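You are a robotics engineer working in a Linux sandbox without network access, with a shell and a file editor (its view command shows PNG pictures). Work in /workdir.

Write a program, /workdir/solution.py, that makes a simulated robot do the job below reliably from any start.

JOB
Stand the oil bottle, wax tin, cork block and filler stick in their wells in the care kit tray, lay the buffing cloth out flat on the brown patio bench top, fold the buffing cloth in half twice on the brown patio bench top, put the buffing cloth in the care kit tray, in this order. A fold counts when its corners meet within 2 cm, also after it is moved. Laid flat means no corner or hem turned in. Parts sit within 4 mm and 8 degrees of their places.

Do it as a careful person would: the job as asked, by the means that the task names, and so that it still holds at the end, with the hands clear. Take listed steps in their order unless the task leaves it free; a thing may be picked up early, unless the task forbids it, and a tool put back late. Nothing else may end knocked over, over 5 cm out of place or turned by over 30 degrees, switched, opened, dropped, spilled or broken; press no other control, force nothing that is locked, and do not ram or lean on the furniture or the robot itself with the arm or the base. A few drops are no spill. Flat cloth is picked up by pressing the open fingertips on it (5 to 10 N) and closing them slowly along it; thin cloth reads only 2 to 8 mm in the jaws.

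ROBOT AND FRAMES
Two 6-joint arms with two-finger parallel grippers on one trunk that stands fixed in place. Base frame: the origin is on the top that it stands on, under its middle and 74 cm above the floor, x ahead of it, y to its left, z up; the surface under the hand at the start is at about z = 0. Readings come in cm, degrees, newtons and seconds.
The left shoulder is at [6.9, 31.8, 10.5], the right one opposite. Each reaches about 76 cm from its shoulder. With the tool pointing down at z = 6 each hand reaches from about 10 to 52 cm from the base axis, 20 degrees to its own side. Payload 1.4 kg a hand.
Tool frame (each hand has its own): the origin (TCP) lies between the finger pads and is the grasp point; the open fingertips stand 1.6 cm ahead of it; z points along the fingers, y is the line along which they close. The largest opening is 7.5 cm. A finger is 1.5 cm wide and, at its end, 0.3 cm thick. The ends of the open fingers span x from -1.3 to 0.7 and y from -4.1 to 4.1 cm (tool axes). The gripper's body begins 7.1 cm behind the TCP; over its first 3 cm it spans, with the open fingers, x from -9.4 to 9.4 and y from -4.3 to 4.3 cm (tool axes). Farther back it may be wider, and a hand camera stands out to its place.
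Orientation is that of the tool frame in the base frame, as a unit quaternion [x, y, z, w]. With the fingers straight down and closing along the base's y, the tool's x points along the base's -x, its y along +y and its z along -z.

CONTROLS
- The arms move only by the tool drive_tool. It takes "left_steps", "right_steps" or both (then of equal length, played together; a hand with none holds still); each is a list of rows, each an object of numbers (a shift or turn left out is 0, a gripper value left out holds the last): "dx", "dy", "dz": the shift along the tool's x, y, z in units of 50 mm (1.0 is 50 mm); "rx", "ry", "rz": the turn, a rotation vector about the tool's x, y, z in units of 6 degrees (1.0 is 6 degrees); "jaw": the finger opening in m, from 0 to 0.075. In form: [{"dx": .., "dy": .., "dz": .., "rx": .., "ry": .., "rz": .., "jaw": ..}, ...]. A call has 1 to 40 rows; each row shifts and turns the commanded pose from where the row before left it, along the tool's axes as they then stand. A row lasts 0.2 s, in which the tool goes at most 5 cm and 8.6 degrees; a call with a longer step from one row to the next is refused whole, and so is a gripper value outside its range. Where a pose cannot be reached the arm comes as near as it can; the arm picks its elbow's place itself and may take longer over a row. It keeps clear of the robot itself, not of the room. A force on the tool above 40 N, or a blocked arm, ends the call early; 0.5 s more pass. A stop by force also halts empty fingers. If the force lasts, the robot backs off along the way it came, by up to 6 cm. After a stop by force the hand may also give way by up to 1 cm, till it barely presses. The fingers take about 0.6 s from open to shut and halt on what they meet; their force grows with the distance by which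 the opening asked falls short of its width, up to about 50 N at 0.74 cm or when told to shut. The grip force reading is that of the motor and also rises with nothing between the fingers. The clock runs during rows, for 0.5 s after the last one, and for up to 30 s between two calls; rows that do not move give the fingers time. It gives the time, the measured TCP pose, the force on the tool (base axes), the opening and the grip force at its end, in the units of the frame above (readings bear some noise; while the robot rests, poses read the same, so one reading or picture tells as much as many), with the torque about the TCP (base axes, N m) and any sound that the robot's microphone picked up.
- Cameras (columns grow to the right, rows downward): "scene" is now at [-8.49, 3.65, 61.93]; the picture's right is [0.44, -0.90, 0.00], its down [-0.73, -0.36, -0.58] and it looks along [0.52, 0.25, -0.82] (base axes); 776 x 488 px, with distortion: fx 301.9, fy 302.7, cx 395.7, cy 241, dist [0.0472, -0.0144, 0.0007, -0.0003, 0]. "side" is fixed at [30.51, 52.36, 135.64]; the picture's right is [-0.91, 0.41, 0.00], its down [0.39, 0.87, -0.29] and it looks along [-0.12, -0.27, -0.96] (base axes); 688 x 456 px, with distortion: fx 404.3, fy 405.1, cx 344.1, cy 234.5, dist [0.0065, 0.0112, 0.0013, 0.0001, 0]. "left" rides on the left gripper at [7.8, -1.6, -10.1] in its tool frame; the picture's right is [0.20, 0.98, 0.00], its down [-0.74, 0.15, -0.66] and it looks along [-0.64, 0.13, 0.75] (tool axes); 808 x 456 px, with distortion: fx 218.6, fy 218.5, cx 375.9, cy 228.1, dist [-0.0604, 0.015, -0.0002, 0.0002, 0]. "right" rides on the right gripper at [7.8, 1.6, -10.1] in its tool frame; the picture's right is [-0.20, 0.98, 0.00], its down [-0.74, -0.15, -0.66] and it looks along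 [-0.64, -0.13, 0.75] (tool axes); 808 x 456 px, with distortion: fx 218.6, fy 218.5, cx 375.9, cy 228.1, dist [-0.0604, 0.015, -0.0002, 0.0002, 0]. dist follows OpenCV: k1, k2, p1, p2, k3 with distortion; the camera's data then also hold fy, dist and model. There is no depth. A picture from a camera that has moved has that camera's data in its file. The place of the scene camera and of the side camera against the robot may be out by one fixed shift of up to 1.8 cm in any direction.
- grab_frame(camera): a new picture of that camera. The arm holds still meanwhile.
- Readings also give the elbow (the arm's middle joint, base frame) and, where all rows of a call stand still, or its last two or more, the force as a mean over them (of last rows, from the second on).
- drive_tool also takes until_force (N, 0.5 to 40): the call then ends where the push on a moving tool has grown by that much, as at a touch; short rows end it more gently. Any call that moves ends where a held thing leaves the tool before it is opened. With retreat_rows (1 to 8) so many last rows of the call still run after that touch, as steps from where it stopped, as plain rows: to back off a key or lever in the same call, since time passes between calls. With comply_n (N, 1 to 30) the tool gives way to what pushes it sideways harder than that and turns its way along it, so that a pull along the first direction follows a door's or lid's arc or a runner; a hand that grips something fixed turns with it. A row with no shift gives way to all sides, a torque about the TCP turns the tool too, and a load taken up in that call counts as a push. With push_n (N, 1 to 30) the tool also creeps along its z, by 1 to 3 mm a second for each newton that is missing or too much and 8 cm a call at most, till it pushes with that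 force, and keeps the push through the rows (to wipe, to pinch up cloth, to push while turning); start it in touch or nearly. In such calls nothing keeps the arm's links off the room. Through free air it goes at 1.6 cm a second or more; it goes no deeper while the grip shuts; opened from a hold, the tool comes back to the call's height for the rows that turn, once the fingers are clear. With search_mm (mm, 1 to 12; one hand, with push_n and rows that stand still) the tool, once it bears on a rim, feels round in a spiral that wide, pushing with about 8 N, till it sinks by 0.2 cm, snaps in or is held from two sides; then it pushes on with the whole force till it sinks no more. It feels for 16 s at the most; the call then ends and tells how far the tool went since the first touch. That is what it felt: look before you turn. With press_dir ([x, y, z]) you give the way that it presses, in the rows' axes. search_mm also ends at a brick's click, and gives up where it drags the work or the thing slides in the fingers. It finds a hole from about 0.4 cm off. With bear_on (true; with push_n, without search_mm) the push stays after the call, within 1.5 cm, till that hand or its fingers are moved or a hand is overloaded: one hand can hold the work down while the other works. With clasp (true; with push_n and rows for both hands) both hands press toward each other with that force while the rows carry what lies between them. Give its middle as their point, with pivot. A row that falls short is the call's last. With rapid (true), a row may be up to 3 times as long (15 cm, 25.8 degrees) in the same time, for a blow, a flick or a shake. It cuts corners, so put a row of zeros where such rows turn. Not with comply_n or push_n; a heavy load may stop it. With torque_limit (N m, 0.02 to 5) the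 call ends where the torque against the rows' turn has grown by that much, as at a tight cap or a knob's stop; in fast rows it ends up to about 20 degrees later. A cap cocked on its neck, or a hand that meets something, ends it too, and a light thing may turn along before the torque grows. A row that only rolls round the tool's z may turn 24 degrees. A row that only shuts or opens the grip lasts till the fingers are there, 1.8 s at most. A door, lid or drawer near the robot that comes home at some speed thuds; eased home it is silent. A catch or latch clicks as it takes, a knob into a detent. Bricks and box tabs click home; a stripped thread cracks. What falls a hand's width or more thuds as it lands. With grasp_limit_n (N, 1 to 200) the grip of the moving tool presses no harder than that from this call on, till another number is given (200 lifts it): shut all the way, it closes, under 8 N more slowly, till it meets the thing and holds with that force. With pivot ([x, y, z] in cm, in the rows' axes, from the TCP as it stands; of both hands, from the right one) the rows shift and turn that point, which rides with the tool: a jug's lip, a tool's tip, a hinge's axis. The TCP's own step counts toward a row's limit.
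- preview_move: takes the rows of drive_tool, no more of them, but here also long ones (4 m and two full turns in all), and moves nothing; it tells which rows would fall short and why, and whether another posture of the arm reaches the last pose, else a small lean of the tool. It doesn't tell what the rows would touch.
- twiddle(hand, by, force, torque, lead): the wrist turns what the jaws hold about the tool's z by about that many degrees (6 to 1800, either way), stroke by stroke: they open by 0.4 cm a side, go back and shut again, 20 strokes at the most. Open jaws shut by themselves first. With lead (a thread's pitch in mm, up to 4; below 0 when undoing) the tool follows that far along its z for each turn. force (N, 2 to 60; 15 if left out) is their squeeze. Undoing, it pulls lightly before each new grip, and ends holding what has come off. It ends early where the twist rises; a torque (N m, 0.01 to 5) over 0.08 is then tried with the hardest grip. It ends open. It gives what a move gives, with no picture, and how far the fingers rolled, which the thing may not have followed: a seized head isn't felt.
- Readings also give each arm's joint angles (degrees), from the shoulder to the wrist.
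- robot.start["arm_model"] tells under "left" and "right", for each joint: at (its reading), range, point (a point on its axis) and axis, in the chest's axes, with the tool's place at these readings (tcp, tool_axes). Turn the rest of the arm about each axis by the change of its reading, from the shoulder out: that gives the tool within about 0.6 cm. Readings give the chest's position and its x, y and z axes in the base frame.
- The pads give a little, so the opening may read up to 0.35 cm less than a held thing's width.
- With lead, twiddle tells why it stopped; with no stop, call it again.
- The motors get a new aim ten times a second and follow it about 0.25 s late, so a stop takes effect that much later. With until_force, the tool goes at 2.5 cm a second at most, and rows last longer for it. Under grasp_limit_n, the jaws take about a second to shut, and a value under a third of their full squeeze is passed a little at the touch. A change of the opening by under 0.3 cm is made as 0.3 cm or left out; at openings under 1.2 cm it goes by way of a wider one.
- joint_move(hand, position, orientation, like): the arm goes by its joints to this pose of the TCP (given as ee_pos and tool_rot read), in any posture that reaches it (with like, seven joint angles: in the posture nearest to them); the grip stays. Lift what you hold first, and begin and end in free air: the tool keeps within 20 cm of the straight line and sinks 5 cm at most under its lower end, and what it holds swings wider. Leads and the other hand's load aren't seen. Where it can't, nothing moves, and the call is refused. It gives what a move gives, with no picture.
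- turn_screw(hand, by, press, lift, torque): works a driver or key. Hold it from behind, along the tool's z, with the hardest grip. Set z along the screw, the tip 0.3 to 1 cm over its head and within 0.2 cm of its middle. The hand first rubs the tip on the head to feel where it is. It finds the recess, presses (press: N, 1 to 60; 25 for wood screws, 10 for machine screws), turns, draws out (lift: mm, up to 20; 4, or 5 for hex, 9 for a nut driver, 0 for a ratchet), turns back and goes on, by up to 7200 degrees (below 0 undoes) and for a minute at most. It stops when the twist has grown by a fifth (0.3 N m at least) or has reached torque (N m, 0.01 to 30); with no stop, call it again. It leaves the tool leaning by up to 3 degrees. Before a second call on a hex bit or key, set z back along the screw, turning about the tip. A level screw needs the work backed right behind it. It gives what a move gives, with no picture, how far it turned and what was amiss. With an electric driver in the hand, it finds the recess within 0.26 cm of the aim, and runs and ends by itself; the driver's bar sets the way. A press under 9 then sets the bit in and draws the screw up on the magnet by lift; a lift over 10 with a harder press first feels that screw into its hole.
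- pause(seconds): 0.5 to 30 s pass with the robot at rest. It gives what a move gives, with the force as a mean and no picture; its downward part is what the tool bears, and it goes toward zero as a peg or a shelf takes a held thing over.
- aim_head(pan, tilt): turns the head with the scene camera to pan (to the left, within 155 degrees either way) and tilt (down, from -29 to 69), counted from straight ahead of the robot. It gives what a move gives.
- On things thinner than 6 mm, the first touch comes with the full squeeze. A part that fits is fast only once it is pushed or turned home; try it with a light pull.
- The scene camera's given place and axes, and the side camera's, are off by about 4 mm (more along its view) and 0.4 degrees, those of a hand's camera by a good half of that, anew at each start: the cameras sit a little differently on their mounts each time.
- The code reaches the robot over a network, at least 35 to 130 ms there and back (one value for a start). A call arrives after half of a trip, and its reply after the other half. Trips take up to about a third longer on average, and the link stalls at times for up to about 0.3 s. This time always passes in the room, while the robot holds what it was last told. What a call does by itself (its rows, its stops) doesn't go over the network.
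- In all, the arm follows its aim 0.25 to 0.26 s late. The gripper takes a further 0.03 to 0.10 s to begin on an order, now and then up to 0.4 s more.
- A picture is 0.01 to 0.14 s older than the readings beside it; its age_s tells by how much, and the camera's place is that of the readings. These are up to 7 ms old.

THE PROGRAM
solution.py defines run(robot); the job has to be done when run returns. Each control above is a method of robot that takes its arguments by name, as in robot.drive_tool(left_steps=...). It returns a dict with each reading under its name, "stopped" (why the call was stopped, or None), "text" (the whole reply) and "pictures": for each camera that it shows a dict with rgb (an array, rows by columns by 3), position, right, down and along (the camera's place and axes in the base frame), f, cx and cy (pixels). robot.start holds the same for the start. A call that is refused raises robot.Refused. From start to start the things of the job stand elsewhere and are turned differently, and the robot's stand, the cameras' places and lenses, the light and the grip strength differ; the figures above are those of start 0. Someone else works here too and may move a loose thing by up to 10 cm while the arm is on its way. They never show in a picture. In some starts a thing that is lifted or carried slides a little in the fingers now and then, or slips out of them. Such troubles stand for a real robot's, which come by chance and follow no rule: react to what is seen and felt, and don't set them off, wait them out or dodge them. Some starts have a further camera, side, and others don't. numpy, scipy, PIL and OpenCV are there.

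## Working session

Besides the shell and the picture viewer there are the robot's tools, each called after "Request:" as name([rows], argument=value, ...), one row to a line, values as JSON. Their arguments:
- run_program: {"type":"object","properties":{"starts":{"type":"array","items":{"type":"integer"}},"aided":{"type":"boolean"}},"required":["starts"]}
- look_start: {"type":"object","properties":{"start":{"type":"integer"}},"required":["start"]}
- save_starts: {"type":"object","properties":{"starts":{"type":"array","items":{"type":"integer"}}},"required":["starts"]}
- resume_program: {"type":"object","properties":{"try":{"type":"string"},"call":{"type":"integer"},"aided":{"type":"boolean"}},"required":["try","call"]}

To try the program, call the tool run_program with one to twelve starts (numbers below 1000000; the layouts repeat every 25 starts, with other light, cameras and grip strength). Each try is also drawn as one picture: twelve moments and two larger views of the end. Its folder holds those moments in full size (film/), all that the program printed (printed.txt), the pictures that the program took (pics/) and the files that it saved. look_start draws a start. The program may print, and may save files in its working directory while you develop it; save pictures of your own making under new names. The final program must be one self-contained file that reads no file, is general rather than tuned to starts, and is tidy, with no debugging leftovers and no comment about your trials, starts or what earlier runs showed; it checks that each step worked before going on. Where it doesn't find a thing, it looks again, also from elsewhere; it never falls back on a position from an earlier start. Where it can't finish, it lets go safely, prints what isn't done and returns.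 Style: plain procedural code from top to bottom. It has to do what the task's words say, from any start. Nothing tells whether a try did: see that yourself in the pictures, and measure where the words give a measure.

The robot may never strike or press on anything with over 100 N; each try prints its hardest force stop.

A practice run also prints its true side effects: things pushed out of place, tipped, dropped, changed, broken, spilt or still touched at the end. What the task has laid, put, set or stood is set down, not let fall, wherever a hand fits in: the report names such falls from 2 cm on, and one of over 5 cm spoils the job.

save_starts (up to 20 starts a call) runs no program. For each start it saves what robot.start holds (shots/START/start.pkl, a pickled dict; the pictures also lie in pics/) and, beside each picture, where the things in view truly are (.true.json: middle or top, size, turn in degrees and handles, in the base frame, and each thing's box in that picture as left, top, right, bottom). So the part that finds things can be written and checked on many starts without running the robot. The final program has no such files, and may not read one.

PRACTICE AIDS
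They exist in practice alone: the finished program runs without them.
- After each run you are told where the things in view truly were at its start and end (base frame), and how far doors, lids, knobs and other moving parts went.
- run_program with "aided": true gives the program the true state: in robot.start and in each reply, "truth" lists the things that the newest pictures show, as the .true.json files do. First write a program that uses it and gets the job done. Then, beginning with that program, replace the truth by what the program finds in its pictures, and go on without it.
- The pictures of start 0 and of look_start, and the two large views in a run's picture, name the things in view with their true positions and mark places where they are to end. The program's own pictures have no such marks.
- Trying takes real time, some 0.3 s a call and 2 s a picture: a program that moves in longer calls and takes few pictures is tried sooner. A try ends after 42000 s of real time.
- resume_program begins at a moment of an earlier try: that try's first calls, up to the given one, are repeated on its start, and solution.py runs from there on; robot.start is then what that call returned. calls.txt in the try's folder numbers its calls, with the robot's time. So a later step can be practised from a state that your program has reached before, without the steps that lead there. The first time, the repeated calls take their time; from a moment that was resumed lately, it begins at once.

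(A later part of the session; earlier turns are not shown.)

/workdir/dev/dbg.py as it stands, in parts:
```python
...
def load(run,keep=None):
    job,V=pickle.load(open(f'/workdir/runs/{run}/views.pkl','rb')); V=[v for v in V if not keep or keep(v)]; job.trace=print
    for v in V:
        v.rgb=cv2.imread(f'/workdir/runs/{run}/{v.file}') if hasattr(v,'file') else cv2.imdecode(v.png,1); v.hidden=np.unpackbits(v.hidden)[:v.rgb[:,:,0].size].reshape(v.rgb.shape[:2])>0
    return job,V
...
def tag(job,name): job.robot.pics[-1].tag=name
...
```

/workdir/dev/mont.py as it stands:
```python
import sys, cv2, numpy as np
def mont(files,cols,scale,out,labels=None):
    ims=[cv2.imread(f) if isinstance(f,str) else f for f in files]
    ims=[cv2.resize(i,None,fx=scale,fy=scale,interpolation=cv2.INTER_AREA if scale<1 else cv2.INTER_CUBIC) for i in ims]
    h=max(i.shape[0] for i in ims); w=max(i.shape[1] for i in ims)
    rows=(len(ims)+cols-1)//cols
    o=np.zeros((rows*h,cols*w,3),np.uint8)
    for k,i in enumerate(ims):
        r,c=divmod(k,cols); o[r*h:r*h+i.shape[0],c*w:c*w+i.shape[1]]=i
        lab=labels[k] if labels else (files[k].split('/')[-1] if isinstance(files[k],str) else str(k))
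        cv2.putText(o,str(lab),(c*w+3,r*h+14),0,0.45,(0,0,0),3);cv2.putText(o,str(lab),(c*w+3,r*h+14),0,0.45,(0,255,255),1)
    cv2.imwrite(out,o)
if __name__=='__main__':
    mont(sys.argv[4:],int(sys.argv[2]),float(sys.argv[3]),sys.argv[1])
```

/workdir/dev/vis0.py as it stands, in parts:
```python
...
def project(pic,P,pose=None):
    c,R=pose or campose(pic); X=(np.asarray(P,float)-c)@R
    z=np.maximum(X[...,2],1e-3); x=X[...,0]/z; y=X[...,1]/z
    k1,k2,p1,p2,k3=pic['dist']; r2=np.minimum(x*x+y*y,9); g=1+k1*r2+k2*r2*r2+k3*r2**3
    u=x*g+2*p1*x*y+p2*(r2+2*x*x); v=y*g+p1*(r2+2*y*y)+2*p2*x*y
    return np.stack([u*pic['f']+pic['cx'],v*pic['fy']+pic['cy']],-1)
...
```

```bash
cd /workdir; for s in 161 163 164 166 167 168 169 170 171 172; do echo "== $s"; grep -A1 -E "^@[0-9]+ stow" runs/153_start$s/log.txt | grep -v '^--' | cut -c1-200 | head -12; done; grep -h -B3 -A3 "stow" runs/153_start169/log.txt | head -40 | cut -c1-220
```

```text
== 161
@25 stow call 622 t 1198 open 0.26 cover 0.27 sides [18.  17.6 18.4 18. ] gaps [1.  0.8 0.9 0.3] pairs [0.7 0.9 1.  1.5 1.7 2.1] w [7.47, 7.47]
   C [[22.6, -23.7, 0.1], [21.9, -23.7, 0.3], [21.2, -23.1, 0.1], [21.3, -22.1, 0.1]]
@26 stow call 630 t 1216 open 0.26 cover 0.27 sides [18.2 17.5 18.4 18.3] gaps [1.3 0.8 0.8 0.2] pairs [0.6 0.9 0.9 1.4 1.6 1.9] w [7.47, 7.47]
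   C [[25.9, -22.9, 0.1], [25.3, -22.8, 0.2], [24.7, -22.1, 0.1], [25.0, -21.2, 0.1]]
@27 stow call 638 t 1234 open 0.25 cover 0.27 sides [18.2 17.8 18.2 17.8] gaps [1.1 0.9 0.8 0. ] pairs [0.6 0.9 1.  1.4 1.6 1.9] w [7.47, 7.47]
   C [[23.0, -22.2, 0.1], [22.4, -22.1, 0.2], [21.8, -21.5, 0.1], [22.1, -20.5, 0.1]]
@28 stow call 647 t 1254 open 0.25 cover 0.27 sides [18.2 17.5 18.2 18.3] gaps [1.3 0.7 0.7 0.1] pairs [0.6 0.9 0.9 1.4 1.6 1.9] w [7.47, 7.47]
   C [[27.9, -22.7, 0.1], [27.3, -22.6, 0.2], [26.7, -21.9, 0.1], [27.0, -21.0, 0.1]]
@29 stow call 656 t 1273 open 0.26 cover 0.27 sides [18.1 17.8 18.4 17.8] gaps [1.  0.8 0.8 0.2] pairs [0.6 0.9 1.  1.4 1.6 1.9] w [7.47, 7.47]
   C [[24.3, -22.1, 0.1], [23.7, -22.0, 0.2], [23.1, -21.4, 0.1], [23.4, -20.4, 0.1]]
@30 stow call 668 t 1305 open 0.25 cover 0.28 sides [17.9 18.  19.  18.5] gaps [1.1 0.8 0.5 0.4] pairs [0.4 0.4 0.4 0.6 0.7 1. ] w [3.48, 7.47]
   C [[21.3, 5.2, 0.8], [20.6, 5.3, 0.8], [20.4, 5.7, 0.8], [20.8, 5.6, 0.7]]
== 163
@18 stow call 382 t 689 open 0.26 cover 0.27 sides [17.9 18.8 19.2 17.3] gaps [1.1 0.7 1.5 0.5] pairs [0.3 1.9 1.9 2.  2.4 3.2] w [7.49, 7.44]
   C [[22.1, -22.1, 0.3], [20.9, -19.7, 2.1], [20.6, -20.9, 0.1], [20.7, -20.8, 0.4]]
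@19 stow call 395 t 721 open 0.26 cover 0.33 sides [20.6 19.8 20.9 17.6] gaps [0.1 1.  0.6 0. ] pairs [1.3 1.6 1.6 1.9 2.6 3.3] w [3.55, 7.44]
   C [[21.2, 9.3, 1.2], [20.6, 11.5, 2.5], [20.1, 8.7, 0.8], [20.0, 10.3, 1.1]]
@20 stow call 408 t 747 open 0.26 cover 0.33 sides [22.  19.8 20.9 17.3] gaps [0.1 0.8 0.6 0.1] pairs [1.3 1.6 1.7 2.1 2.7 3.5] w [3.55, 7.44]
   C [[21.4, 9.1, 1.2], [20.7, 11.4, 2.5], [20.4, 8.4, 0.8], [20.1, 10.0, 1.1]]
@21 stow call 420 t 772 open 0.26 cover 0.33 sides [22.4 19.7 20.6 17.7] gaps [0.4 0.9 0.5 0. ] pairs [1.4 1.7 1.7 2.2 2.8 3.6] w [3.55, 7.44]
   C [[21.8, 9.1, 1.2], [21.3, 11.6, 2.3], [20.7, 8.4, 0.8], [20.4, 10.0, 1.1]]
@22 stow call 432 t 797 open 0.26 cover 0.33 sides [22.6 19.7 20.2 17.7] gaps [0.9 0.8 0.6 0.2] pairs [1.4 1.7 1.7 2.2 2.7 3.6] w [3.53, 7.44]
   C [[22.0, 9.7, 1.2], [21.5, 12.1, 2.3], [20.9, 8.9, 0.8], [20.5, 10.5, 1.1]]
@23 stow call 443 t 815 open 0.26 cover 0.33 sides [24.9 20.  21.3 16.7] gaps [0.3 1.  0.5 0.1] pairs [1.5 1.7 1.8 2.2 2.7 3.6] w [3.5, 7.44]
   C [[22.1, 9.7, 1.2], [21.5, 12.1, 2.3], [20.9, 8.9, 0.8], [20.5, 10.5, 1.1]]
== 164
== 166
@22 stow call 437 t 786 open 0.27 cover 0.28 sides [17.5 18.1 19.6 18. ] gaps [0.3 0.4 2.2 0.1] pairs [0.9 1.1 1.3 2.4 3.2 3.3] w [7.5, 7.45]
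   C [[22.9, -19.9, 0.8], [22.2, -19.3, 1.0], [20.3, -18.1, 0.1], [23.0, -19.0, 1.7]]
@23 stow call 449 t 816 open 0.26 cover 0.33 sides [22.9 18.4 21.2 18.2] gaps [0.  0.7 0.7 0.1] pairs [1.1 1.4 1.6 2.1 2.2 2.7] w [3.49, 7.45]
   C [[23.0, 8.3, 2.1], [22.2, 8.9, 1.7], [21.3, 8.6, 0.7], [22.6, 10.3, 2.4]]
@24 stow call 461 t 842 open 0.26 cover 0.33 sides [25.1 23.1 20.  25. ] gaps [0.7 0.9 4.8 0.1] pairs [0.9 1.3 2.  2.1 2.3 3. ] w [3.54, 7.45]
   C [[23.2, 8.5, 2.0], [22.4, 8.9, 1.7], [21.6, 8.5, 0.7], [22.8, 10.7, 2.4]]
@25 stow call 472 t 861 open 0.26 cover 0.33 sides [25.1 23.1 20.1 25.1] gaps [0.6 0.8 4.8 0.1] pairs [0.9 1.3 2.  2.1 2.3 3. ] w [3.5, 7.45]
   C [[23.2, 8.5, 2.0], [22.4, 8.9, 1.7], [21.6, 8.5, 0.7], [22.7, 10.7, 2.4]]
@26 stow call 485 t 881 open 0.26 cover 0.33 sides [25.5 23.1 19.  24.5] gaps [0.9 0.8 4.9 0.1] pairs [0.9 1.3 2.  2.1 2.3 3. ] w [3.49, 7.45]
   C [[23.2, 8.5, 2.0], [22.4, 8.9, 1.7], [21.6, 8.5, 0.7], [22.7, 10.7, 2.4]]
@27 stow call 497 t 907 open 0.25 cover 0.32 sides [ 26.3 173.7 151.1  20.8] gaps [  2.1   1.6 146.6   0. ] pairs [1.  1.3 1.9 2.1 2.3 2.9] w [3.5, 7.45]
   C [[23.1, 7.0, 2.0], [22.2, 7.3, 1.7], [21.4, 6.9, 0.7], [22.3, 9.1, 2.3]]
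== 167
== 168
== 169
@37 stow call 632 t 1289 open 0.25 cover 0.27 sides [18.3 17.7 18.1 18. ] gaps [1.8 0.9 0.9 0.4] pairs [0.3 0.4 0.5 0.7 0.8 0.8] w [7.5, 7.5]
   C [[21.4, -19.9, 0.3], [21.5, -19.6, 0.2], [21.5, -19.6, 1.0], [21.4, -19.9, 0.8]]
@38 stow call 641 t 1312 open 0.25 cover 0.27 sides [18.8 17.9 18.  18. ] gaps [1.7 1.  0.8 0.3] pairs [0.3 0.4 0.5 0.7 0.8 0.8] w [7.5, 7.5]
   C [[31.0, -18.4, 0.3], [31.1, -18.1, 0.2], [31.1, -18.1, 1.0], [31.0, -18.4, 0.8]]
@39 stow call 650 t 1334 open 0.25 cover 0.27 sides [18.5 18.  18.1 17.9] gaps [1.6 0.9 1.  0.5] pairs [0.3 0.4 0.5 0.7 0.8 0.8] w [7.5, 7.5]
   C [[23.5, -17.5, 0.3], [23.6, -17.2, 0.2], [23.6, -17.2, 1.0], [23.6, -17.6, 0.8]]
@40 stow call 662 t 1365 open 0.26 cover 0.35 sides [29.8  2.4 23.1 21. ] gaps [0.2 1.9 2.7 0.1] pairs [0.4 0.7 0.9 3.9 4.2 4.3] w [3.51, 7.5]
   C [[22.0, 8.1, 1.0], [22.0, 8.5, 0.9], [19.9, 11.8, 1.0], [22.0, 8.2, 1.7]]
@41 stow call 682 t 1398 open 0.26 cover 0.34 sides [21.3 18.4 21.4 20.2] gaps [0.2 1.2 0.8 0. ] pairs [0.4 0.6 0.9 6.2 6.5 6.5] w [3.5, 7.5]
   C [[21.7, 8.3, 1.0], [21.7, 8.7, 0.8], [23.0, 14.7, 1.2], [21.6, 8.4, 1.6]]
== 170
== 171
@29 stow call 560 t 1101 open 0.26 cover 0.28 sides [18.7 18.8 19.3 16.8] gaps [0.6 0.8 1.6 0.1] pairs [0.9 1.  1.6 1.8 2.1 2.7] w [7.46, 7.49]
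   C [[20.1, -17.2, 0.8], [21.7, -18.6, 0.6], [20.8, -18.4, 0.1], [19.4, -17.3, 0.2]]
@30 stow call 572 t 1131 open 0.26 cover 0.32 sides [20.8 18.  21.5 18.2] gaps [0.3 0.3 0.6 0.1] pairs [0.9 1.2 1.5 1.6 2.1 2.5] w [3.53, 7.49]
   C [[21.6, 10.2, 1.5], [23.3, 9.0, 1.2], [21.7, 9.1, 1.0], [20.9, 9.1, 0.7]]
@31 stow call 584 t 1157 open 0.26 cover 0.32 sides [23.2 18.3 21.  18.6] gaps [3.1 0.5 0.5 0. ] pairs [0.8 1.7 2.1 2.1 2.2 2.9] w [3.53, 7.49]
   C [[22.2, 10.8, 1.4], [24.0, 9.8, 1.3], [21.9, 9.2, 1.0], [21.2, 9.1, 0.7]]
@32 stow call 596 t 1182 open 0.25 cover 0.30 sides [23.8 19.2 21.6 14.7] gaps [0.8 1.1 0.8 0.9] pairs [0.8 1.8 2.1 2.1 2.4 3.1] w [3.5, 7.49]
   C [[22.5, 9.6, 1.3], [24.4, 8.7, 1.3], [22.2, 7.8, 1.0], [21.5, 7.8, 0.7]]
@33 stow call 609 t 1209 open 0.24 cover 0.28 sides [19.9 19.  20.3 15.1] gaps [0.1 0.7 0.9 2.4] pairs [0.7 2.5 2.7 2.8 2.8 3.1] w [3.5, 7.49]
   C [[21.9, 7.1, 1.3], [24.0, 5.8, 1.3], [21.8, 4.3, 1.0], [21.2, 4.5, 0.7]]
@34 stow call 622 t 1236 open 0.24 cover 0.27 sides [20.4 18.5 18.8 15.3] gaps [0.1 0.7 0.9 1. ] pairs [0.8 3.  3.4 3.5 3.6 4. ] w [3.53, 7.49]
   C [[22.3, 5.0, 1.1], [25.5, 3.3, 1.4], [23.4, 1.2, 1.0], [22.7, 1.5, 0.7]]
== 172
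@19 stow call 387 t 721 open 0.25 cover 0.26 sides [16.4 17.4 19.5 17.5] gaps [0.1 0.1 1.3 1. ] pairs [0.5 0.6 1.  1.8 2.  2.4] w [7.5, 7.5]
   C [[20.6, -19.2, 0.1], [19.8, -17.6, 0.3], [21.1, -19.1, 0.4], [21.6, -19.2, 0.3]]
@20 stow call 400 t 754 open 0.27 cover 0.33 sides [19.9 21.2 21.2 17.7] gaps [0.2 1.2 2.9 0.1] pairs [1.2 2.1 2.7 2.7 4.7 5.4] w [3.44, 7.5]
   C [[22.6, 6.9, 0.7], [21.8, 8.8, 0.9], [20.0, 10.8, 0.7], [23.8, 7.0, 0.8]]
@21 stow call 412 t 780 open 0.27 cover 0.33 sides [22.1 21.  21.6 17.7] gaps [0.4 0.7 3.1 0.1] pairs [1.2 2.1 2.7 2.7 4.7 5.4] w [3.53, 7.5]
   C [[23.0, 6.7, 0.7], [22.0, 8.5, 0.9], [19.9, 10.2, 0.7], [24.2, 7.0, 0.8]]
@22 stow call 425 t 807 open 0.27 cover 0.32 sides [22.7 20.9 21.4 17.6] gaps [4.5 0.9 3.  0.1] pairs [1.2 2.1 2.6 2.7 4.5 5.3] w [3.55, 7.5]
   C [[23.0, 7.0, 0.7], [22.0, 8.8, 0.9], [19.9, 10.3, 0.7], [24.2, 7.2, 0.8]]
@23 stow call 436 t 826 open 0.27 cover 0.33 sides [23.  20.8 21.6 17.6] gaps [2.7 0.9 3.  0.1] pairs [1.2 2.1 2.6 2.7 4.5 5.3] w [3.51, 7.5]
   C [[23.0, 7.0, 0.7], [22.0, 8.8, 0.9], [19.9, 10.3, 0.7], [24.2, 7.2, 0.8]]
@24 stow call 447 t 846 open 0.27 cover 0.33 sides [24.3 20.8 21.  18.2] gaps [0.1 0.9 3.  0.4] pairs [1.2 2.1 2.6 2.7 4.5 5.2] w [3.51, 7.5]
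   C [[23.0, 7.0, 0.7], [22.0, 8.8, 0.9], [19.9, 10.3, 0.7], [24.2, 7.3, 0.8]]
   C [[39.1, -30.4, 0.3], [38.7, -30.2, 0.1], [39.0, -30.4, 1.0], [39.1, -30.4, 0.8]]
  press {'right': 6.0} (array([-0.1, -0.1, -0.1]), [-0.5, 0.2, 7.4])
tray [12.79  0.12  0.  ]
@37 stow call 632 t 1289 open 0.25 cover 0.27 sides [18.3 17.7 18.1 18. ] gaps [1.8 0.9 0.9 0.4] pairs [0.3 0.4 0.5 0.7 0.8 0.8] w [7.5, 7.5]
   C [[21.4, -19.9, 0.3], [21.5, -19.6, 0.2], [21.5, -19.6, 1.0], [21.4, -19.9, 0.8]]
  press {'right': 6.0} (array([-0.2, -0.1,  0.1]), [1.3, 0.0, 8.1])
tray [-11.53  -0.15   0.  ]
@38 stow call 641 t 1312 open 0.25 cover 0.27 sides [18.8 17.9 18.  18. ] gaps [1.7 1.  0.8 0.3] pairs [0.3 0.4 0.5 0.7 0.8 0.8] w [7.5, 7.5]
   C [[31.0, -18.4, 0.3], [31.1, -18.1, 0.2], [31.1, -18.1, 1.0], [31.0, -18.4, 0.8]]
  press {'right': 6.0} (array([-0.1, -0. , -0.1]), [-2.4, -0.3, 8.2])
tray [0.29 0.07 0.  ]
@39 stow call 650 t 1334 open 0.25 cover 0.27 sides [18.5 18.  18.1 17.9] gaps [1.6 0.9 1.  0.5] pairs [0.3 0.4 0.5 0.7 0.8 0.8] w [7.5, 7.5]
   C [[23.5, -17.5, 0.3], [23.6, -17.2, 0.2], [23.6, -17.2, 1.0], [23.6, -17.6, 0.8]]
  press {'left': 7.0} (array([-0. , -0.1, -0. ]), [2.9, -2.9, 13.7])
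tray [-1.59 -0.    0.  ]
@40 stow call 662 t 1365 open 0.26 cover 0.35 sides [29.8  2.4 23.1 21. ] gaps [0.2 1.9 2.7 0.1] pairs [0.4 0.7 0.9 3.9 4.2 4.3] w [3.51, 7.5]
   C [[22.0, 8.1, 1.0], [22.0, 8.5, 0.9], [19.9, 11.8, 1.0], [22.0, 8.2, 1.7]]
  press {'left': 7.0} (array([-0.1,  0. ,  0. ]), [-0.1, 1.1, 10.4])
TROUBLE the tray isn't in sight
TROUBLE the tray isn't in sight
tray [-11.82  -0.11   0.  ]
@41 stow call 682 t 1398 open 0.26 cover 0.34 sides [21.3 18.4 21.4 20.2] gaps [0.2 1.2 0.8 0. ] pairs [0.4 0.6 0.9 6.2 6.5 6.5] w [3.5, 7.5]
   C [[21.7, 8.3, 1.0], [21.7, 8.7, 0.8], [23.0, 14.7, 1.2], [21.6, 8.4, 1.6]]
  press {'left': 7.0} (array([-0.3,  0.1, -1. ]), [-0.5, 0.6, 2.3])
Stopped: the tray isn't in sight. Not done: put the cloth in the tray.
```

```bash
cd /workdir; cat dev/src/20_hand.py; grep -n "^def " dev/src/10_geometry.py dev/src/30_tray.py dev/src/6*.py; cat dev/show.py dev/hc.py dev/raw.py
```

```text
# --------------------------------------------------------------------------- the hand's shape


def box_corners(xs, ys, zs):
    return np.array([(x, y, z) for x in xs for y in ys for z in zs], float)


def finger_corners(side, opening):
    """The corners of a finger in the tool's frame: four at its tip, then four at its root."""
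    inner = side * opening / 2
    return np.r_[box_corners((-1.2, 0.6), (inner, inner + side * 0.35), (1.6,)),
                 box_corners((-6.2, 1.8), (inner, inner + side * 2.1), (-6.6,))]


def hide_hand(view, mount, opening):
    """Mark the pixels that show the camera's own gripper."""
    body = box_corners((-9.4, 1.2), (-6.0, 6.0), (-7.1, -9.0))
    mask = np.zeros(view.hidden.shape, np.uint8)
    for corners in (finger_corners(1, opening), finger_corners(-1, opening), body):
        cv2.fillConvexPoly(mask, cv2.convexHull(project(view, corners, mount).astype(np.int32)), 1)
    view.hidden = cv2.dilate(mask, np.ones((17, 17))) > 0
    view.hidden[int(project(view, body, mount)[:, 1].min()) + 40:] = True


def hand_points(job, hand, opening):
    """Points all over the fingers, what they hold, the gripper's body and its camera, in the tool's frame."""
    points = [job.load[hand], box_corners(np.linspace(-9.4, 1.2, 7), np.linspace(-4.8, 4.8, 7), (-7.1, -10.0, -13.0)),
              box_corners((-8.0, -4.4, -0.8), (-3.5, 0.0, 3.5), (-16.0, -19.0)),
              job.mount[hand][0] + box_corners(*[(-1.7, 0.0, 1.7)] * 3)]
    for side in (-1, 1):
        tip, root = finger_corners(side, opening).reshape(2, 4, 3)
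        for share in np.linspace(0, 1, 8):
            level = tip + (root - tip) * share
            points += [level, (level[:2] + level[2:]) / 2]
    return np.concatenate(points)


def distance_to(thing, points):
    """How far points are from a thing: a cylinder or a box, with its pose at the middle of its foot."""
    local = (points - thing.pose[0]) @ thing.pose[1]
    if len(thing.size) == 1:
        beyond = np.stack([np.linalg.norm(local[..., :2], axis=-1) - thing.size[0],
                           np.abs(local[..., 2] - thing.height / 2) - thing.height / 2], -1)
    else:
        beyond = np.abs(local) - (*thing.size, thing.height)
    return np.linalg.norm(np.maximum(beyond, 0), axis=-1) + np.minimum(beyond.max(-1), 0)


def obstacles(job):
    """The camera's pole, the arms' feet, the tray's walls and the parts as far as they are known, these with a berth."""
    things = [SimpleNamespace(pose=(at_height(centre, 0), np.eye(3)), size=(radius,), height=height) for centre, radius, height in (
        ((0, 0), 2.5, 70.0), ((0, 0), 5.0, 14.0), (ARM_BASE["left"], 7.4, 17.0), (ARM_BASE["right"], 7.4, 17.0))]
    things += [SimpleNamespace(pose=compose(job.tray, (at_height(centre, 0), np.eye(3))), size=half, height=TRAY_HEIGHT)
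               for centre, half in TRAY_WALLS if job.tray]
    return things + [SimpleNamespace(pose=job.places[part.name], size=np.add(part.size, 0.4), height=part.height + 0.5)
                     for part in PARTS if part.name in job.places]


def wrist_motor(q, pose):
    """The middle of the motor that stands out from the wrist."""
    return place_points(pose, -TOOL_OFFSET) + rot_z(q[0]) @ rot_y(sum(q[1:4])) @ (5.6, 0, -0.9)


def clearance(job, hand, poses, opening):
    """The least distance between the hand and the things around, for each of these poses."""
    points = hand_points(job, hand, opening)
    may_touch = (points[:, 2] > -3) & (np.arange(len(points)) >= len(job.load[hand]))
    points = np.array([place_points(pose, points) for pose in poses])
    joints = [inverse(hand, pose) for pose in poses]
    motors = np.array([pose[0] + 30 * UP if q is None else wrist_motor(q, pose) for q, pose in zip(joints, poses)])
    return np.min([points[:, ~may_touch, 2].min(1)] + [np.minimum(distance_to(thing, points).min(1), distance_to(thing, motors) - 3.4)
                                                       for thing in obstacles(job)], axis=0)


def arm_gap(job, q):
    """The room between the two arms at these joint angles, each taken as a string of balls."""
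    radii, clouds = np.r_[[5.0] * 7, 7.0, 6.5, 5.5, [4.5] * 3, 3.7, 4.2, 4.2, 4.0, 3.7, 2.6, 2.2], []
    for hand in HANDS:
        elbow, wrist, pose = chain(hand, q[hand])
        gripper = [(-4.4, 0, -16.6), (-4.4, 0, -12.1), (-4.4, 0, -8.1), (-2, 0, -4.1), (0, 0, 0), job.mount[hand][0]]
        clouds.append(np.r_[np.linspace(ARM_BASE[hand] + SHOULDER_OUT * rot_z(q[hand][0])[:, 0], elbow, 7),
                            np.linspace(elbow, wrist, 7)[1:], [wrist_motor(q[hand], pose)], place_points(pose, gripper)])
    return (np.linalg.norm(clouds[0][:, None] - clouds[1], axis=-1) - radii[:, None] - radii).min()
dev/src/10_geometry.py:4:def rot(vector):
dev/src/10_geometry.py:9:def rotvec(matrix):
dev/src/10_geometry.py:14:def rot_x(angle):
dev/src/10_geometry.py:19:def rot_y(angle):
dev/src/10_geometry.py:24:def rot_z(angle):
dev/src/10_geometry.py:29:def attitude(yaw, pitch=0.0):
dev/src/10_geometry.py:34:def norm(vector):
dev/src/10_geometry.py:38:def unit(vector):
dev/src/10_geometry.py:42:def heading(vector):
dev/src/10_geometry.py:46:def direction(angle):
dev/src/10_geometry.py:50:def wrap(angle, period=360.0):
dev/src/10_geometry.py:54:def at_height(point, z):
dev/src/10_geometry.py:58:def compose(a, b):
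dev/src/10_geometry.py:63:def invert(pose):
dev/src/10_geometry.py:67:def nudge(pose, change):
dev/src/10_geometry.py:72:def blend(a, b, share):
dev/src/10_geometry.py:76:def place_points(pose, points):
dev/src/10_geometry.py:80:def grid_points(xs, ys, cell, z=0.0):
dev/src/10_geometry.py:89:def tip_pose(point, axes):
dev/src/10_geometry.py:94:def tip_of(pose):
dev/src/10_geometry.py:98:def chain(hand, q):
dev/src/10_geometry.py:112:def forward(hand, q):
dev/src/10_geometry.py:116:def inverse(hand, pose):
dev/src/10_geometry.py:135:def true_pose(job, hand, q, errors=None):
dev/src/10_geometry.py:142:def camera_pose(job, hand, q, errors=None):
dev/src/10_geometry.py:147:def joint_low(height):
dev/src/10_geometry.py:152:def joints_for(job, hand, pose, margin=2.5):
dev/src/10_geometry.py:164:def given_pose(picture):
dev/src/10_geometry.py:169:def make_view(picture):
dev/src/10_geometry.py:178:def project(view, points, pose=None):
dev/src/10_geometry.py:192:def rays(view, pixels):
dev/src/10_geometry.py:199:def on_plane(view, pixels, z):
dev/src/10_geometry.py:205:def sample(image, pixels, outside=0.0):
dev/src/10_geometry.py:215:def visible(view, pixels):
dev/src/10_geometry.py:220:def smooth(view, sigma):
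dev/src/10_geometry.py:224:def find_edges(view, image, points, tangents, normals, signs, reach):
dev/src/30_tray.py:4:def outline(size, centre=(0.0, 0.0), spacing=0.45):
dev/src/30_tray.py:19:def inside(size, centre, points, margin=0.0):
dev/src/30_tray.py:26:def in_wells(points, margin):
dev/src/30_tray.py:30:def tray_edges(eye):
dev/src/30_tray.py:57:def greenness(view):
dev/src/30_tray.py:63:def looks_green(points, eye):
dev/src/30_tray.py:69:def aim_at_rack(view, tray, reach, twists=(0,)):
dev/src/30_tray.py:91:def fit_view(view, image, edges, spread, reaches):
dev/src/30_tray.py:113:def fit_to_tray(view, tray, spread=(1.0, 2.0), reaches=(10, 7, 5, 3, 2)):
dev/src/30_tray.py:126:def spot_tray(view):
dev/src/30_tray.py:149:def tray_in_view(match, tray):
dev/src/60_part_sight.py:4:def band_normals(part, band, normals):
dev/src/60_part_sight.py:11:def part_surface(part):
dev/src/60_part_sight.py:22:def part_edges(part, eye):
dev/src/60_part_sight.py:47:def log_colours(view, sigma):
dev/src/60_part_sight.py:53:def bench_colours(job, view):
dev/src/60_part_sight.py:62:def ground_level(job, points):
dev/src/60_part_sight.py:69:def in_sight(job, view, points):
dev/src/60_part_sight.py:77:def likeness(job, view, image, part, origins, axes, stride):
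dev/src/60_part_sight.py:92:def fit_part(job, view, part, pose, frame, spread):
dev/src/60_part_sight.py:129:def part_hull(part):
dev/src/60_part_sight.py:135:def hide_part(view, part, pose):
dev/src/60_part_sight.py:141:def lying_pose(part, middle, yaw):
dev/src/60_part_sight.py:147:def spot_part(job, view, part, lying=False):
dev/src/62_parts.py:4:def seat_pose(job, part):
dev/src/62_parts.py:8:def is_seated(job, part):
dev/src/62_parts.py:13:def above(pose, height):
dev/src/62_parts.py:17:def backed_off(pose, distance):
dev/src/62_parts.py:21:def grip_pose(part, place, spin, pitch):
dev/src/62_parts.py:28:def way_out(part, pitch):
dev/src/62_parts.py:34:def best_grip(job, hand, part, place, side, pitch, slack):
dev/src/62_parts.py:56:def plan_move(job, part, place, goals):
dev/src/62_parts.py:72:def free_spots(job):
dev/src/62_parts.py:79:def plan_part(job, part):
dev/src/64_stand.py:4:def lift(job, hand, height):
dev/src/64_stand.py:8:def refit(job, view, part, place, shift, tilt, turn):
dev/src/64_stand.py:14:def pick(job, part, plan):
dev/src/64_stand.py:45:def see_held(job, hand, part, grip):
dev/src/64_stand.py:64:def see_seat(job, hand, part, grip):
dev/src/64_stand.py:77:def release(job, plan):
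dev/src/64_stand.py:85:def tool_over(part, goal, grip, axes):
dev/src/64_stand.py:92:def set_down(job, part, plan, grip):
dev/src/64_stand.py:103:def lower(job, hand, pose):
dev/src/64_stand.py:119:def insert(job, part, plan, grip):
dev/src/64_stand.py:144:def follow_tray(job, view):
dev/src/64_stand.py:163:def find_part(job, view, part):
dev/src/64_stand.py:174:def survey(job, needed):
dev/src/64_stand.py:187:def let_go_safely(job, plan):
dev/src/64_stand.py:203:def stand_in_well(job, part):
"""show.py run[,run] [tagfilter] : top views of the logged scene/side pictures"""
import sys; sys.path.insert(0,'/workdir/dev')
from dbg import *
from mont import mont
import glob
def top(v,xs=(5,65),ys=(-58,12),cell=.22,z=0.2):
    G=grid_points(xs,ys,cell,z)[::-1,::-1]; im=sample(v.rgb.astype(np.float32),project(v,G)).astype(np.uint8)[:,:,::-1].copy()
    t=v.truth.get('buffing cloth')
    if t:
        for k,p in enumerate(t['own_corners']):
            p=on_plane(v,project(v,np.array(p,float)),z); c=(int((G[0,0,1]-p[1])/cell),int((G[0,0,0]-p[0])/cell)); cv2.circle(im,c,2,(0,0,255),-1); cv2.putText(im,str(k),(c[0]+3,c[1]),0,.4,(255,0,0),1)
    for h,p in getattr(v,'spots',{}).items():
        a,b=[tip_of(p)+s*2*p[1][:,1] for s in (1,-1)]; cv2.line(im,*[(int((G[0,0,1]-q[1])/cell),int((G[0,0,0]-q[0])/cell)) for q in (a,b)],(0,160,0) if h=='left' else (255,0,255),2)
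    return im
if __name__=='__main__':
    ims=[];lab=[]; tags=sys.argv[2].split(',') if len(sys.argv)>2 else None
    for d in sorted(sum([glob.glob(f'/workdir/runs/{r}*') for r in sys.argv[1].split(',')],[])):
        run=d.split('/')[-1]; job,V=load(run,lambda v:v.tag)
        for v in V:
            if v.tag and (not tags or any(v.tag.startswith(t) for t in tags)):
                if v.cam=='side': v.pose=v.given[0]+job.scene_error[:3],v.given[1]
                ims.append(top(v) if v.cam not in HANDS else cv2.resize(v.rgb[20:340,170:580,::-1],(319,273))); lab.append(run[9:]+' '+v.tag)
    mont(ims,int(sys.argv[3]) if len(sys.argv)>3 else min(5,len(ims)),float(sys.argv[4]) if len(sys.argv)>4 else 1,'/workdir/dev/m1.png',lab)
"""hc.py runs tags cols scale [cam]: crops of the hand camera's pictures"""
from show import *
ims=[];lab=[]; tags=sys.argv[2].split(','); cam=sys.argv[5] if len(sys.argv)>5 else 'right'
for d in sorted(sum([glob.glob(f'/workdir/runs/{r}*') for r in sys.argv[1].split(',')],[])):
    run=d.split('/')[-1]; job,V=load(run,lambda v:v.cam==cam and v.tag and any(v.tag.startswith(t) for t in tags))
    for v in V:
        im=cv2.resize(v.rgb[60:300,220:560,::-1],None,fx=2,fy=2,interpolation=cv2.INTER_CUBIC)
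        for k,p in enumerate(v.truth['buffing cloth']['own_corners']):
            c=tuple(int(x) for x in (project(v,np.array(p,float))-(220,60))*2); cv2.circle(im,c,2,(0,0,255),-1); cv2.putText(im,str(k),(c[0]+8,c[1]+14),0,.45,(255,0,0),1)
        ims.append(im); lab.append(run+' '+v.tag)
mont(ims,int(sys.argv[3]),float(sys.argv[4]),'/workdir/dev/m1.png',lab)
"""raw.py run tags cols scale [crop x0,y0,x1,y1]: the logged pictures as they are, true corners marked"""
from show import *
ims=[];lab=[]; tags=sys.argv[2].split(','); crop=eval(sys.argv[5]) if len(sys.argv)>5 else None
for d in sorted(sum([glob.glob(f'/workdir/runs/{r}*') for r in sys.argv[1].split(',')],[])):
    run=d.split('/')[-1]; job,V=load(run,lambda v:v.tag)
    for v in V:
        if v.tag and any(v.tag.startswith(t) for t in tags):
            im=v.rgb[:,:,::-1].copy(); t=v.truth.get('buffing cloth')
            for k,p in enumerate(t['own_corners']):
                c=tuple(int(x) for x in project(v,np.array(p,float))); cv2.circle(im,c,1,(0,0,255),-1); cv2.putText(im,str(k),(c[0]+5,c[1]),0,.35,(255,0,0),1)
            if crop: im=im[crop[1]:crop[3],crop[0]:crop[2]]
            else: im=cv2.resize(im,(776,460))
            ims.append(im); lab.append(run[9:]+' '+v.tag)
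mont(ims,int(sys.argv[3]),float(sys.argv[4]),'/workdir/dev/m1.png',lab)
```

```bash
cd /workdir/dev; sed -n 140,223p src/64_stand.py; cat src/30_tray.py
```

```text
        lift(job, hand, 6)
    raise Trouble(f"the {part.name} doesn't go into its well")


def follow_tray(job, view):
    """Keep track of the tray, should it have been moved."""
    for part in PARTS:
        if part.name in job.places:
            hide_part(view, part, job.places[part.name])
    seen_from = view.pose
    match = fit_to_tray(view, job.tray, (0.5, 0.5), (6, 4, 3, 2))
    view.pose = seen_from
    tray = tray_in_view(match, job.tray) if match else spot_tray(view)
    view.hidden[:] = False
    if not tray:
        raise Trouble("the tray isn't in sight")
    job.trace("tray", tray[0] - job.tray[0])
    for part in PARTS:
        if part.name in job.places and is_seated(job, part):
            job.places[part.name] = compose(tray, compose(invert(job.tray), job.places[part.name]))
    job.tray = tray


def find_part(job, view, part):
    """A part's pose in a picture: where it was last known, else in its well, else anywhere; or None."""
    for guess in filter(None, (job.places.get(part.name), seat_pose(job, part))):
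        place, agreement = refit(job, view, part, guess, 0.15, 0.5, 2)
        score = likeness(job, view, bench_colours(job, view), part, place[0][None], place[1], 1)[0]
        job.trace("known", part.name, round(agreement, 2), round(score, 2))
        if agreement > 0.5 and score > 0.25:
            return place
    return spot_part(job, view, part) or (spot_part(job, view, part, lying=True) if len(part.size) == 1 else None)


def survey(job, needed):
    """Look where the tray and the parts are now; if the needed one doesn't show, look from elsewhere."""
    park(job)
    view = look_towards(job, (42, 10))
    follow_tray(job, view)
    places = {part.name: find_part(job, view, part) for part in PARTS}
    for target in ((35, -25), (35, 35)):
        places[needed.name] = places[needed.name] or find_part(job, look_towards(job, target), needed)
    job.places = {name: place for name, place in places.items() if place}
    if needed.name not in job.places:
        raise Trouble(f"the {needed.name} isn't in sight")


def let_go_safely(job, plan):
    """After a mishap, put down what the hand still holds on a free spot, and get the hand clear."""
    hand = plan.hand
    if len(job.load[hand]) and width(job, hand) > 1:
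        lift(job, hand, 7)
        spot = free_spots(job)[0]
        axes = rot_z(bearing(hand, spot) - bearing(hand, tool(job, hand)[0])) @ tool(job, hand)[1]
        load = job.load[hand] @ axes.T
        pose = spot - at_height(load.mean(0), load[:, 2].min()), axes
        travel(job, {hand: within_reach(job, hand, above(pose, 5))})
        carry(job, {hand: [tip_of(above(pose, -0.6))]}, {hand: axes}, 0.8)
    job.load[hand] = np.zeros((0, 3))
    set_jaws(job, {hand: [max(width(job, hand), min(7.5, plan.span + RELEASE_SLACK))] * 3})
    carry(job, {hand: [tip_of(backed_off(tool(job, hand), plan.way_out))]}, step=1.5)


def stand_in_well(job, part):
    """Move a part till it is seen to stand in its well."""
    plan, problem, job.failed_plans = None, "it keeps coming out", []
    for _ in range(12):
        try:
            if plan:
                job.failed_plans.append(plan)
                let_go_safely(job, plan)
            plan = None
            survey(job, part)
            if is_seated(job, part):
                return
            plan = plan_part(job, part)
            job.trace("plan", part.name, plan.goal[0], plan.hand, round(plan.cost, 1), plan.pitch, plan.spin, plan.span, plan.place[0], plan.place[1][:, 2])
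            grip = pick(job, part, plan)
            (insert if norm(plan.goal[0] - seat_pose(job, part)[0]) < 1 else set_down)(job, part, plan, grip)
            plan = None
        except Trouble as trouble:
            job.trace("TROUBLE", trouble)
            problem = trouble
    raise Trouble(f"the {part.name} isn't in its well: {problem}")
# --------------------------------------------------------------------------- the tray


def outline(size, centre=(0.0, 0.0), spacing=0.45):
    """Points and outward normals round a circle (size is a radius) or a rectangle (two half sides)."""
    if len(size) == 1:
        angles = np.linspace(0, 2 * np.pi, max(16, int(2 * np.pi * size[0] / spacing)), endpoint=False)
        normals = np.c_[np.cos(angles), np.sin(angles)]
        return centre + normals * size[0], normals
    points, normals = [], []
    for normal in np.array([(1, 0), (0, 1), (-1, 0), (0, -1)], float):
        half = abs(normal[::-1] @ size) - 0.25
        for t in np.linspace(-half, half, int(2 * half / spacing) + 2):
            points.append(centre + normal * size + t * normal[::-1])
            normals.append(normal)
    return np.array(points), np.array(normals)


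def inside(size, centre, points, margin=0.0):
    offset = points[..., :2] - centre
    if len(size) == 1:
        return np.linalg.norm(offset, axis=-1) < size[0] - margin
    return np.all(np.abs(offset) < np.array(size) - margin, axis=-1)


def in_wells(points, margin):
    return np.any([inside(part.well, part.seat, points, margin) for part in PARTS], axis=0)


def tray_edges(eye):
    """The tray's edges as seen from a point in its own frame: points, normals and brightness steps."""
    groups = [("outer", TRAY_HEIGHT, 1, *outline(TRAY_HALF, spacing=0.7)),
              ("bay", TRAY_HEIGHT, -1, *outline(BAY_HALF, BAY_CENTRE, 0.7)),
              ("rack", TRAY_HEIGHT, -1, *outline(RACK_HALF, RACK_CENTRE, 0.6))]
    for part in PARTS:
        groups += [(kind, z, -1, *outline(part.well, part.seat)) for kind, z in (("lip", RACK_TOP), ("foot", TRAY_FLOOR))]
    kinds = np.concatenate([[kind] * len(xy) for kind, _, _, xy, _ in groups])
    points = np.concatenate([np.c_[xy, np.full(len(xy), z)] for _, z, _, xy, _ in groups])
    normals = np.concatenate([np.c_[n * way, np.zeros(len(n))] for _, _, way, _, n in groups])

    def sight_at(z):
        return eye + (points - eye) * ((z - eye[2]) / (points[:, 2] - eye[2]))[:, None]

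    slant = ((eye - points) * normals).sum(1) / (eye[2] - points[:, 2])
    three_pixels = np.linalg.norm(points - eye, axis=1) / 75
    wall_shows = slant * (RACK_TOP - TRAY_FLOOR) > three_pixels
    over_rim = inside(RACK_HALF, RACK_CENTRE, sight_at(TRAY_HEIGHT), 0.2)
    signs = np.zeros(len(points))
    signs[(kinds == "outer") | (kinds == "rack")] = -1
    signs[(kinds == "bay") & (slant * (TRAY_HEIGHT - TRAY_FLOOR) > three_pixels)] = -1
    signs[(kinds == "lip") & over_rim & wall_shows] = -1
    signs[(kinds == "lip") & over_rim & (slant < 0) & in_wells(sight_at(TRAY_FLOOR), 0.15)] = 1
    signs[(kinds == "foot") & over_rim & wall_shows & in_wells(sight_at(RACK_TOP), 0.15)] = 1
    return points, normals, signs


def greenness(view):
    """How much greener than red each pixel is: high on the rack, low on wood, whatever the light."""
    r, g, _ = cv2.split(smooth(view, 1.2))
    return np.log((g + 12) / (r + 12))


def looks_green(points, eye):
    """Which points at the height of the rack's top show its green to an eye, all in the tray's frame."""
    at_rim = eye + (points - eye) * (TRAY_HEIGHT - eye[2]) / (RACK_TOP - eye[2])
    return inside(RACK_HALF, RACK_CENTRE, points) & inside(RACK_HALF, RACK_CENTRE, at_rim) & ~in_wells(points, 0)


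def aim_at_rack(view, tray, reach, twists=(0,)):
    """Turn the view's pose so that the rack's pattern falls on the green in the picture.

    The pattern is tried up to reach pixels off, and with each twist about the line of sight.
    """
    points = grid_points((5, 19.5), (-15.5, 15.5), 0.6, RACK_TOP).reshape(-1, 3)
    green = looks_green(points, place_points(invert(tray), view.pose[0]))
    points = place_points(tray, points)
    image = greenness(view)
    image = cv2.GaussianBlur(np.clip(image - np.median(image), -0.1, 0.4) * ~view.hidden, (0, 0), 2)
    shifts = np.mgrid[-reach:reach + 1:3, -reach:reach + 1:3].reshape(2, -1).T
    middle = np.clip(np.median(project(view, points[green]), axis=0), 0, view.rgb.shape[1::-1])
    expected, guesses = unit(rays(view, middle)), []
    for twist in twists:
        pose = nudge(view.pose, np.r_[0, 0, 0, expected * twist])
        scores = sample(image, project(view, points, pose) + shifts[:, None]) @ (green - green.mean())
        guesses.append((scores.max(), twist, shifts[scores.argmax()]))
    _, twist, shift = max(guesses, key=lambda guess: guess[0])
    for turn in (np.degrees(np.cross(unit(rays(view, middle + shift)), expected)), expected * twist):
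        view.pose = nudge(view.pose, np.r_[0, 0, 0, turn])


def fit_view(view, image, edges, spread, reaches):
    """Move the view's pose till level edges match the image; gives the matches and their share, or None.

    edges gives their points, normals and signs for the camera's place; spread is how far (cm, degrees) it may be out.
    """
    first, change, weights = view.pose, np.zeros(6), 1 / np.repeat(spread, 3)
    for reach in reaches:
        points, normals, signs = edges(view.pose[0])
        found, pixels, across = find_edges(view, image, points, np.cross(normals, UP), normals, signs, reach)
        if len(found) < 30:
            return None

        def misfit(x):
            return np.r_[((project(view, points[found], nudge(first, x)) - pixels) * across).sum(1), x * weights]

        fit = least_squares(misfit, change, loss="cauchy", f_scale=reach / 5, max_nfev=15)
        change, view.pose = fit.x, nudge(first, fit.x)
    agree = np.abs(fit.fun[:-6]) < 0.4 * reaches[-1]
    return SimpleNamespace(view=view, points=points[found][agree], pixels=pixels[agree], across=across[agree],
                           share=agree.sum() / np.count_nonzero((signs != 0) & visible(view, project(view, points))))


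def fit_to_tray(view, tray, spread=(1.0, 2.0), reaches=(10, 7, 5, 3, 2)):
    """Move the view's pose till the tray matches the picture; gives the matches, or None if too few agree."""
    def edges(eye):
        points, normals, signs = tray_edges(place_points(invert(tray), eye))
        return place_points(tray, points), normals @ tray[1].T, signs

    match = fit_view(view, smooth(view, 0.7).mean(2), edges, spread, reaches)
    if not match or len(match.points) < 60 or match.share < 0.5:
        return None
    match.points = place_points(invert(tray), match.points)
    return match


def spot_tray(view):
    """The tray's pose, from its green rack and its edges, or None."""
    ground = grid_points((-10, 80), (-80, 80), 0.5, RACK_TOP)
    image = greenness(view)
    plan = sample(image, project(view, ground), float(np.median(image)))
    patch = grid_points((-14, 14), (-14, 14), 0.5, RACK_TOP)
    guesses = []
    for yaw in range(-180, 180, 4):
        points = patch @ rot_z(yaw) + at_height(RACK_CENTRE, 0)
        pattern = looks_green(points, at_height(RACK_CENTRE, 100)).astype(np.float32)
        near = inside(np.add(RACK_HALF, 1.8), RACK_CENTRE, points)
        scores = cv2.filter2D(plan, -1, (pattern - pattern[near].mean()) * near)
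        guesses.append((scores.max(), yaw, ground.reshape(-1, 3)[scores.argmax()]))
    seen_from = view.pose
    for _, yaw, centre in sorted(guesses, key=lambda guess: -guess[0])[:10]:
        tray = (at_height(centre, 0) - rot_z(yaw) @ at_height(RACK_CENTRE, 0), rot_z(yaw))
        match = fit_to_tray(view, tray, (1.0, 1.0), (6, 4, 3, 2))
        view.pose = seen_from
        if match:
            return tray_in_view(match, tray)
    return None


def tray_in_view(match, tray):
    """The pose on the bench at which the tray explains the matched edges, the camera staying put."""
    def moved(x):
        return nudge(tray, np.array([x[0], x[1], 0, 0, 0, x[2]]))

    def misfit(x):
        return ((project(match.view, place_points(moved(x), match.points)) - match.pixels) * match.across).sum(1)

    return moved(least_squares(misfit, np.zeros(3), loss="soft_l1").x)
```

```bash
cd /workdir/dev; cat > t115.py <<'E'
from show import *
ims=[];lab=[]
for s,ks in ((161,(29,30)),(163,(18,19)),(166,(22,23)),(169,(39,40)),(171,(29,30)),(172,(19,20))):
    job,V=load(f'153_start{s}',lambda v:any(v.tag.startswith(f'stow{k} ') for k in ks))
    for v in V:
        C=np.array(v.truth['buffing cloth']['own_corners']); c=project(v,C.mean(0)+(8,8,0)).astype(int)
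        im=cv2.resize(v.rgb[c[1]-60:c[1]+60,c[0]-75:c[0]+75,::-1],None,fx=3,fy=3,interpolation=cv2.INTER_CUBIC)
        for k,p in enumerate(C):
            q=tuple(int(x) for x in (project(v,p)-c+(75,60))*3); cv2.circle(im,q,2,(0,0,255),-1); cv2.putText(im,str(k),(q[0]+5,q[1]),0,.4,(255,0,0),1)
        ims.append(im); lab.append(f'{s} {v.tag}')
mont(ims,4,1,'/workdir/dev/m1.png',lab)
E
python3 t115.py
```

```text
(no output)
```

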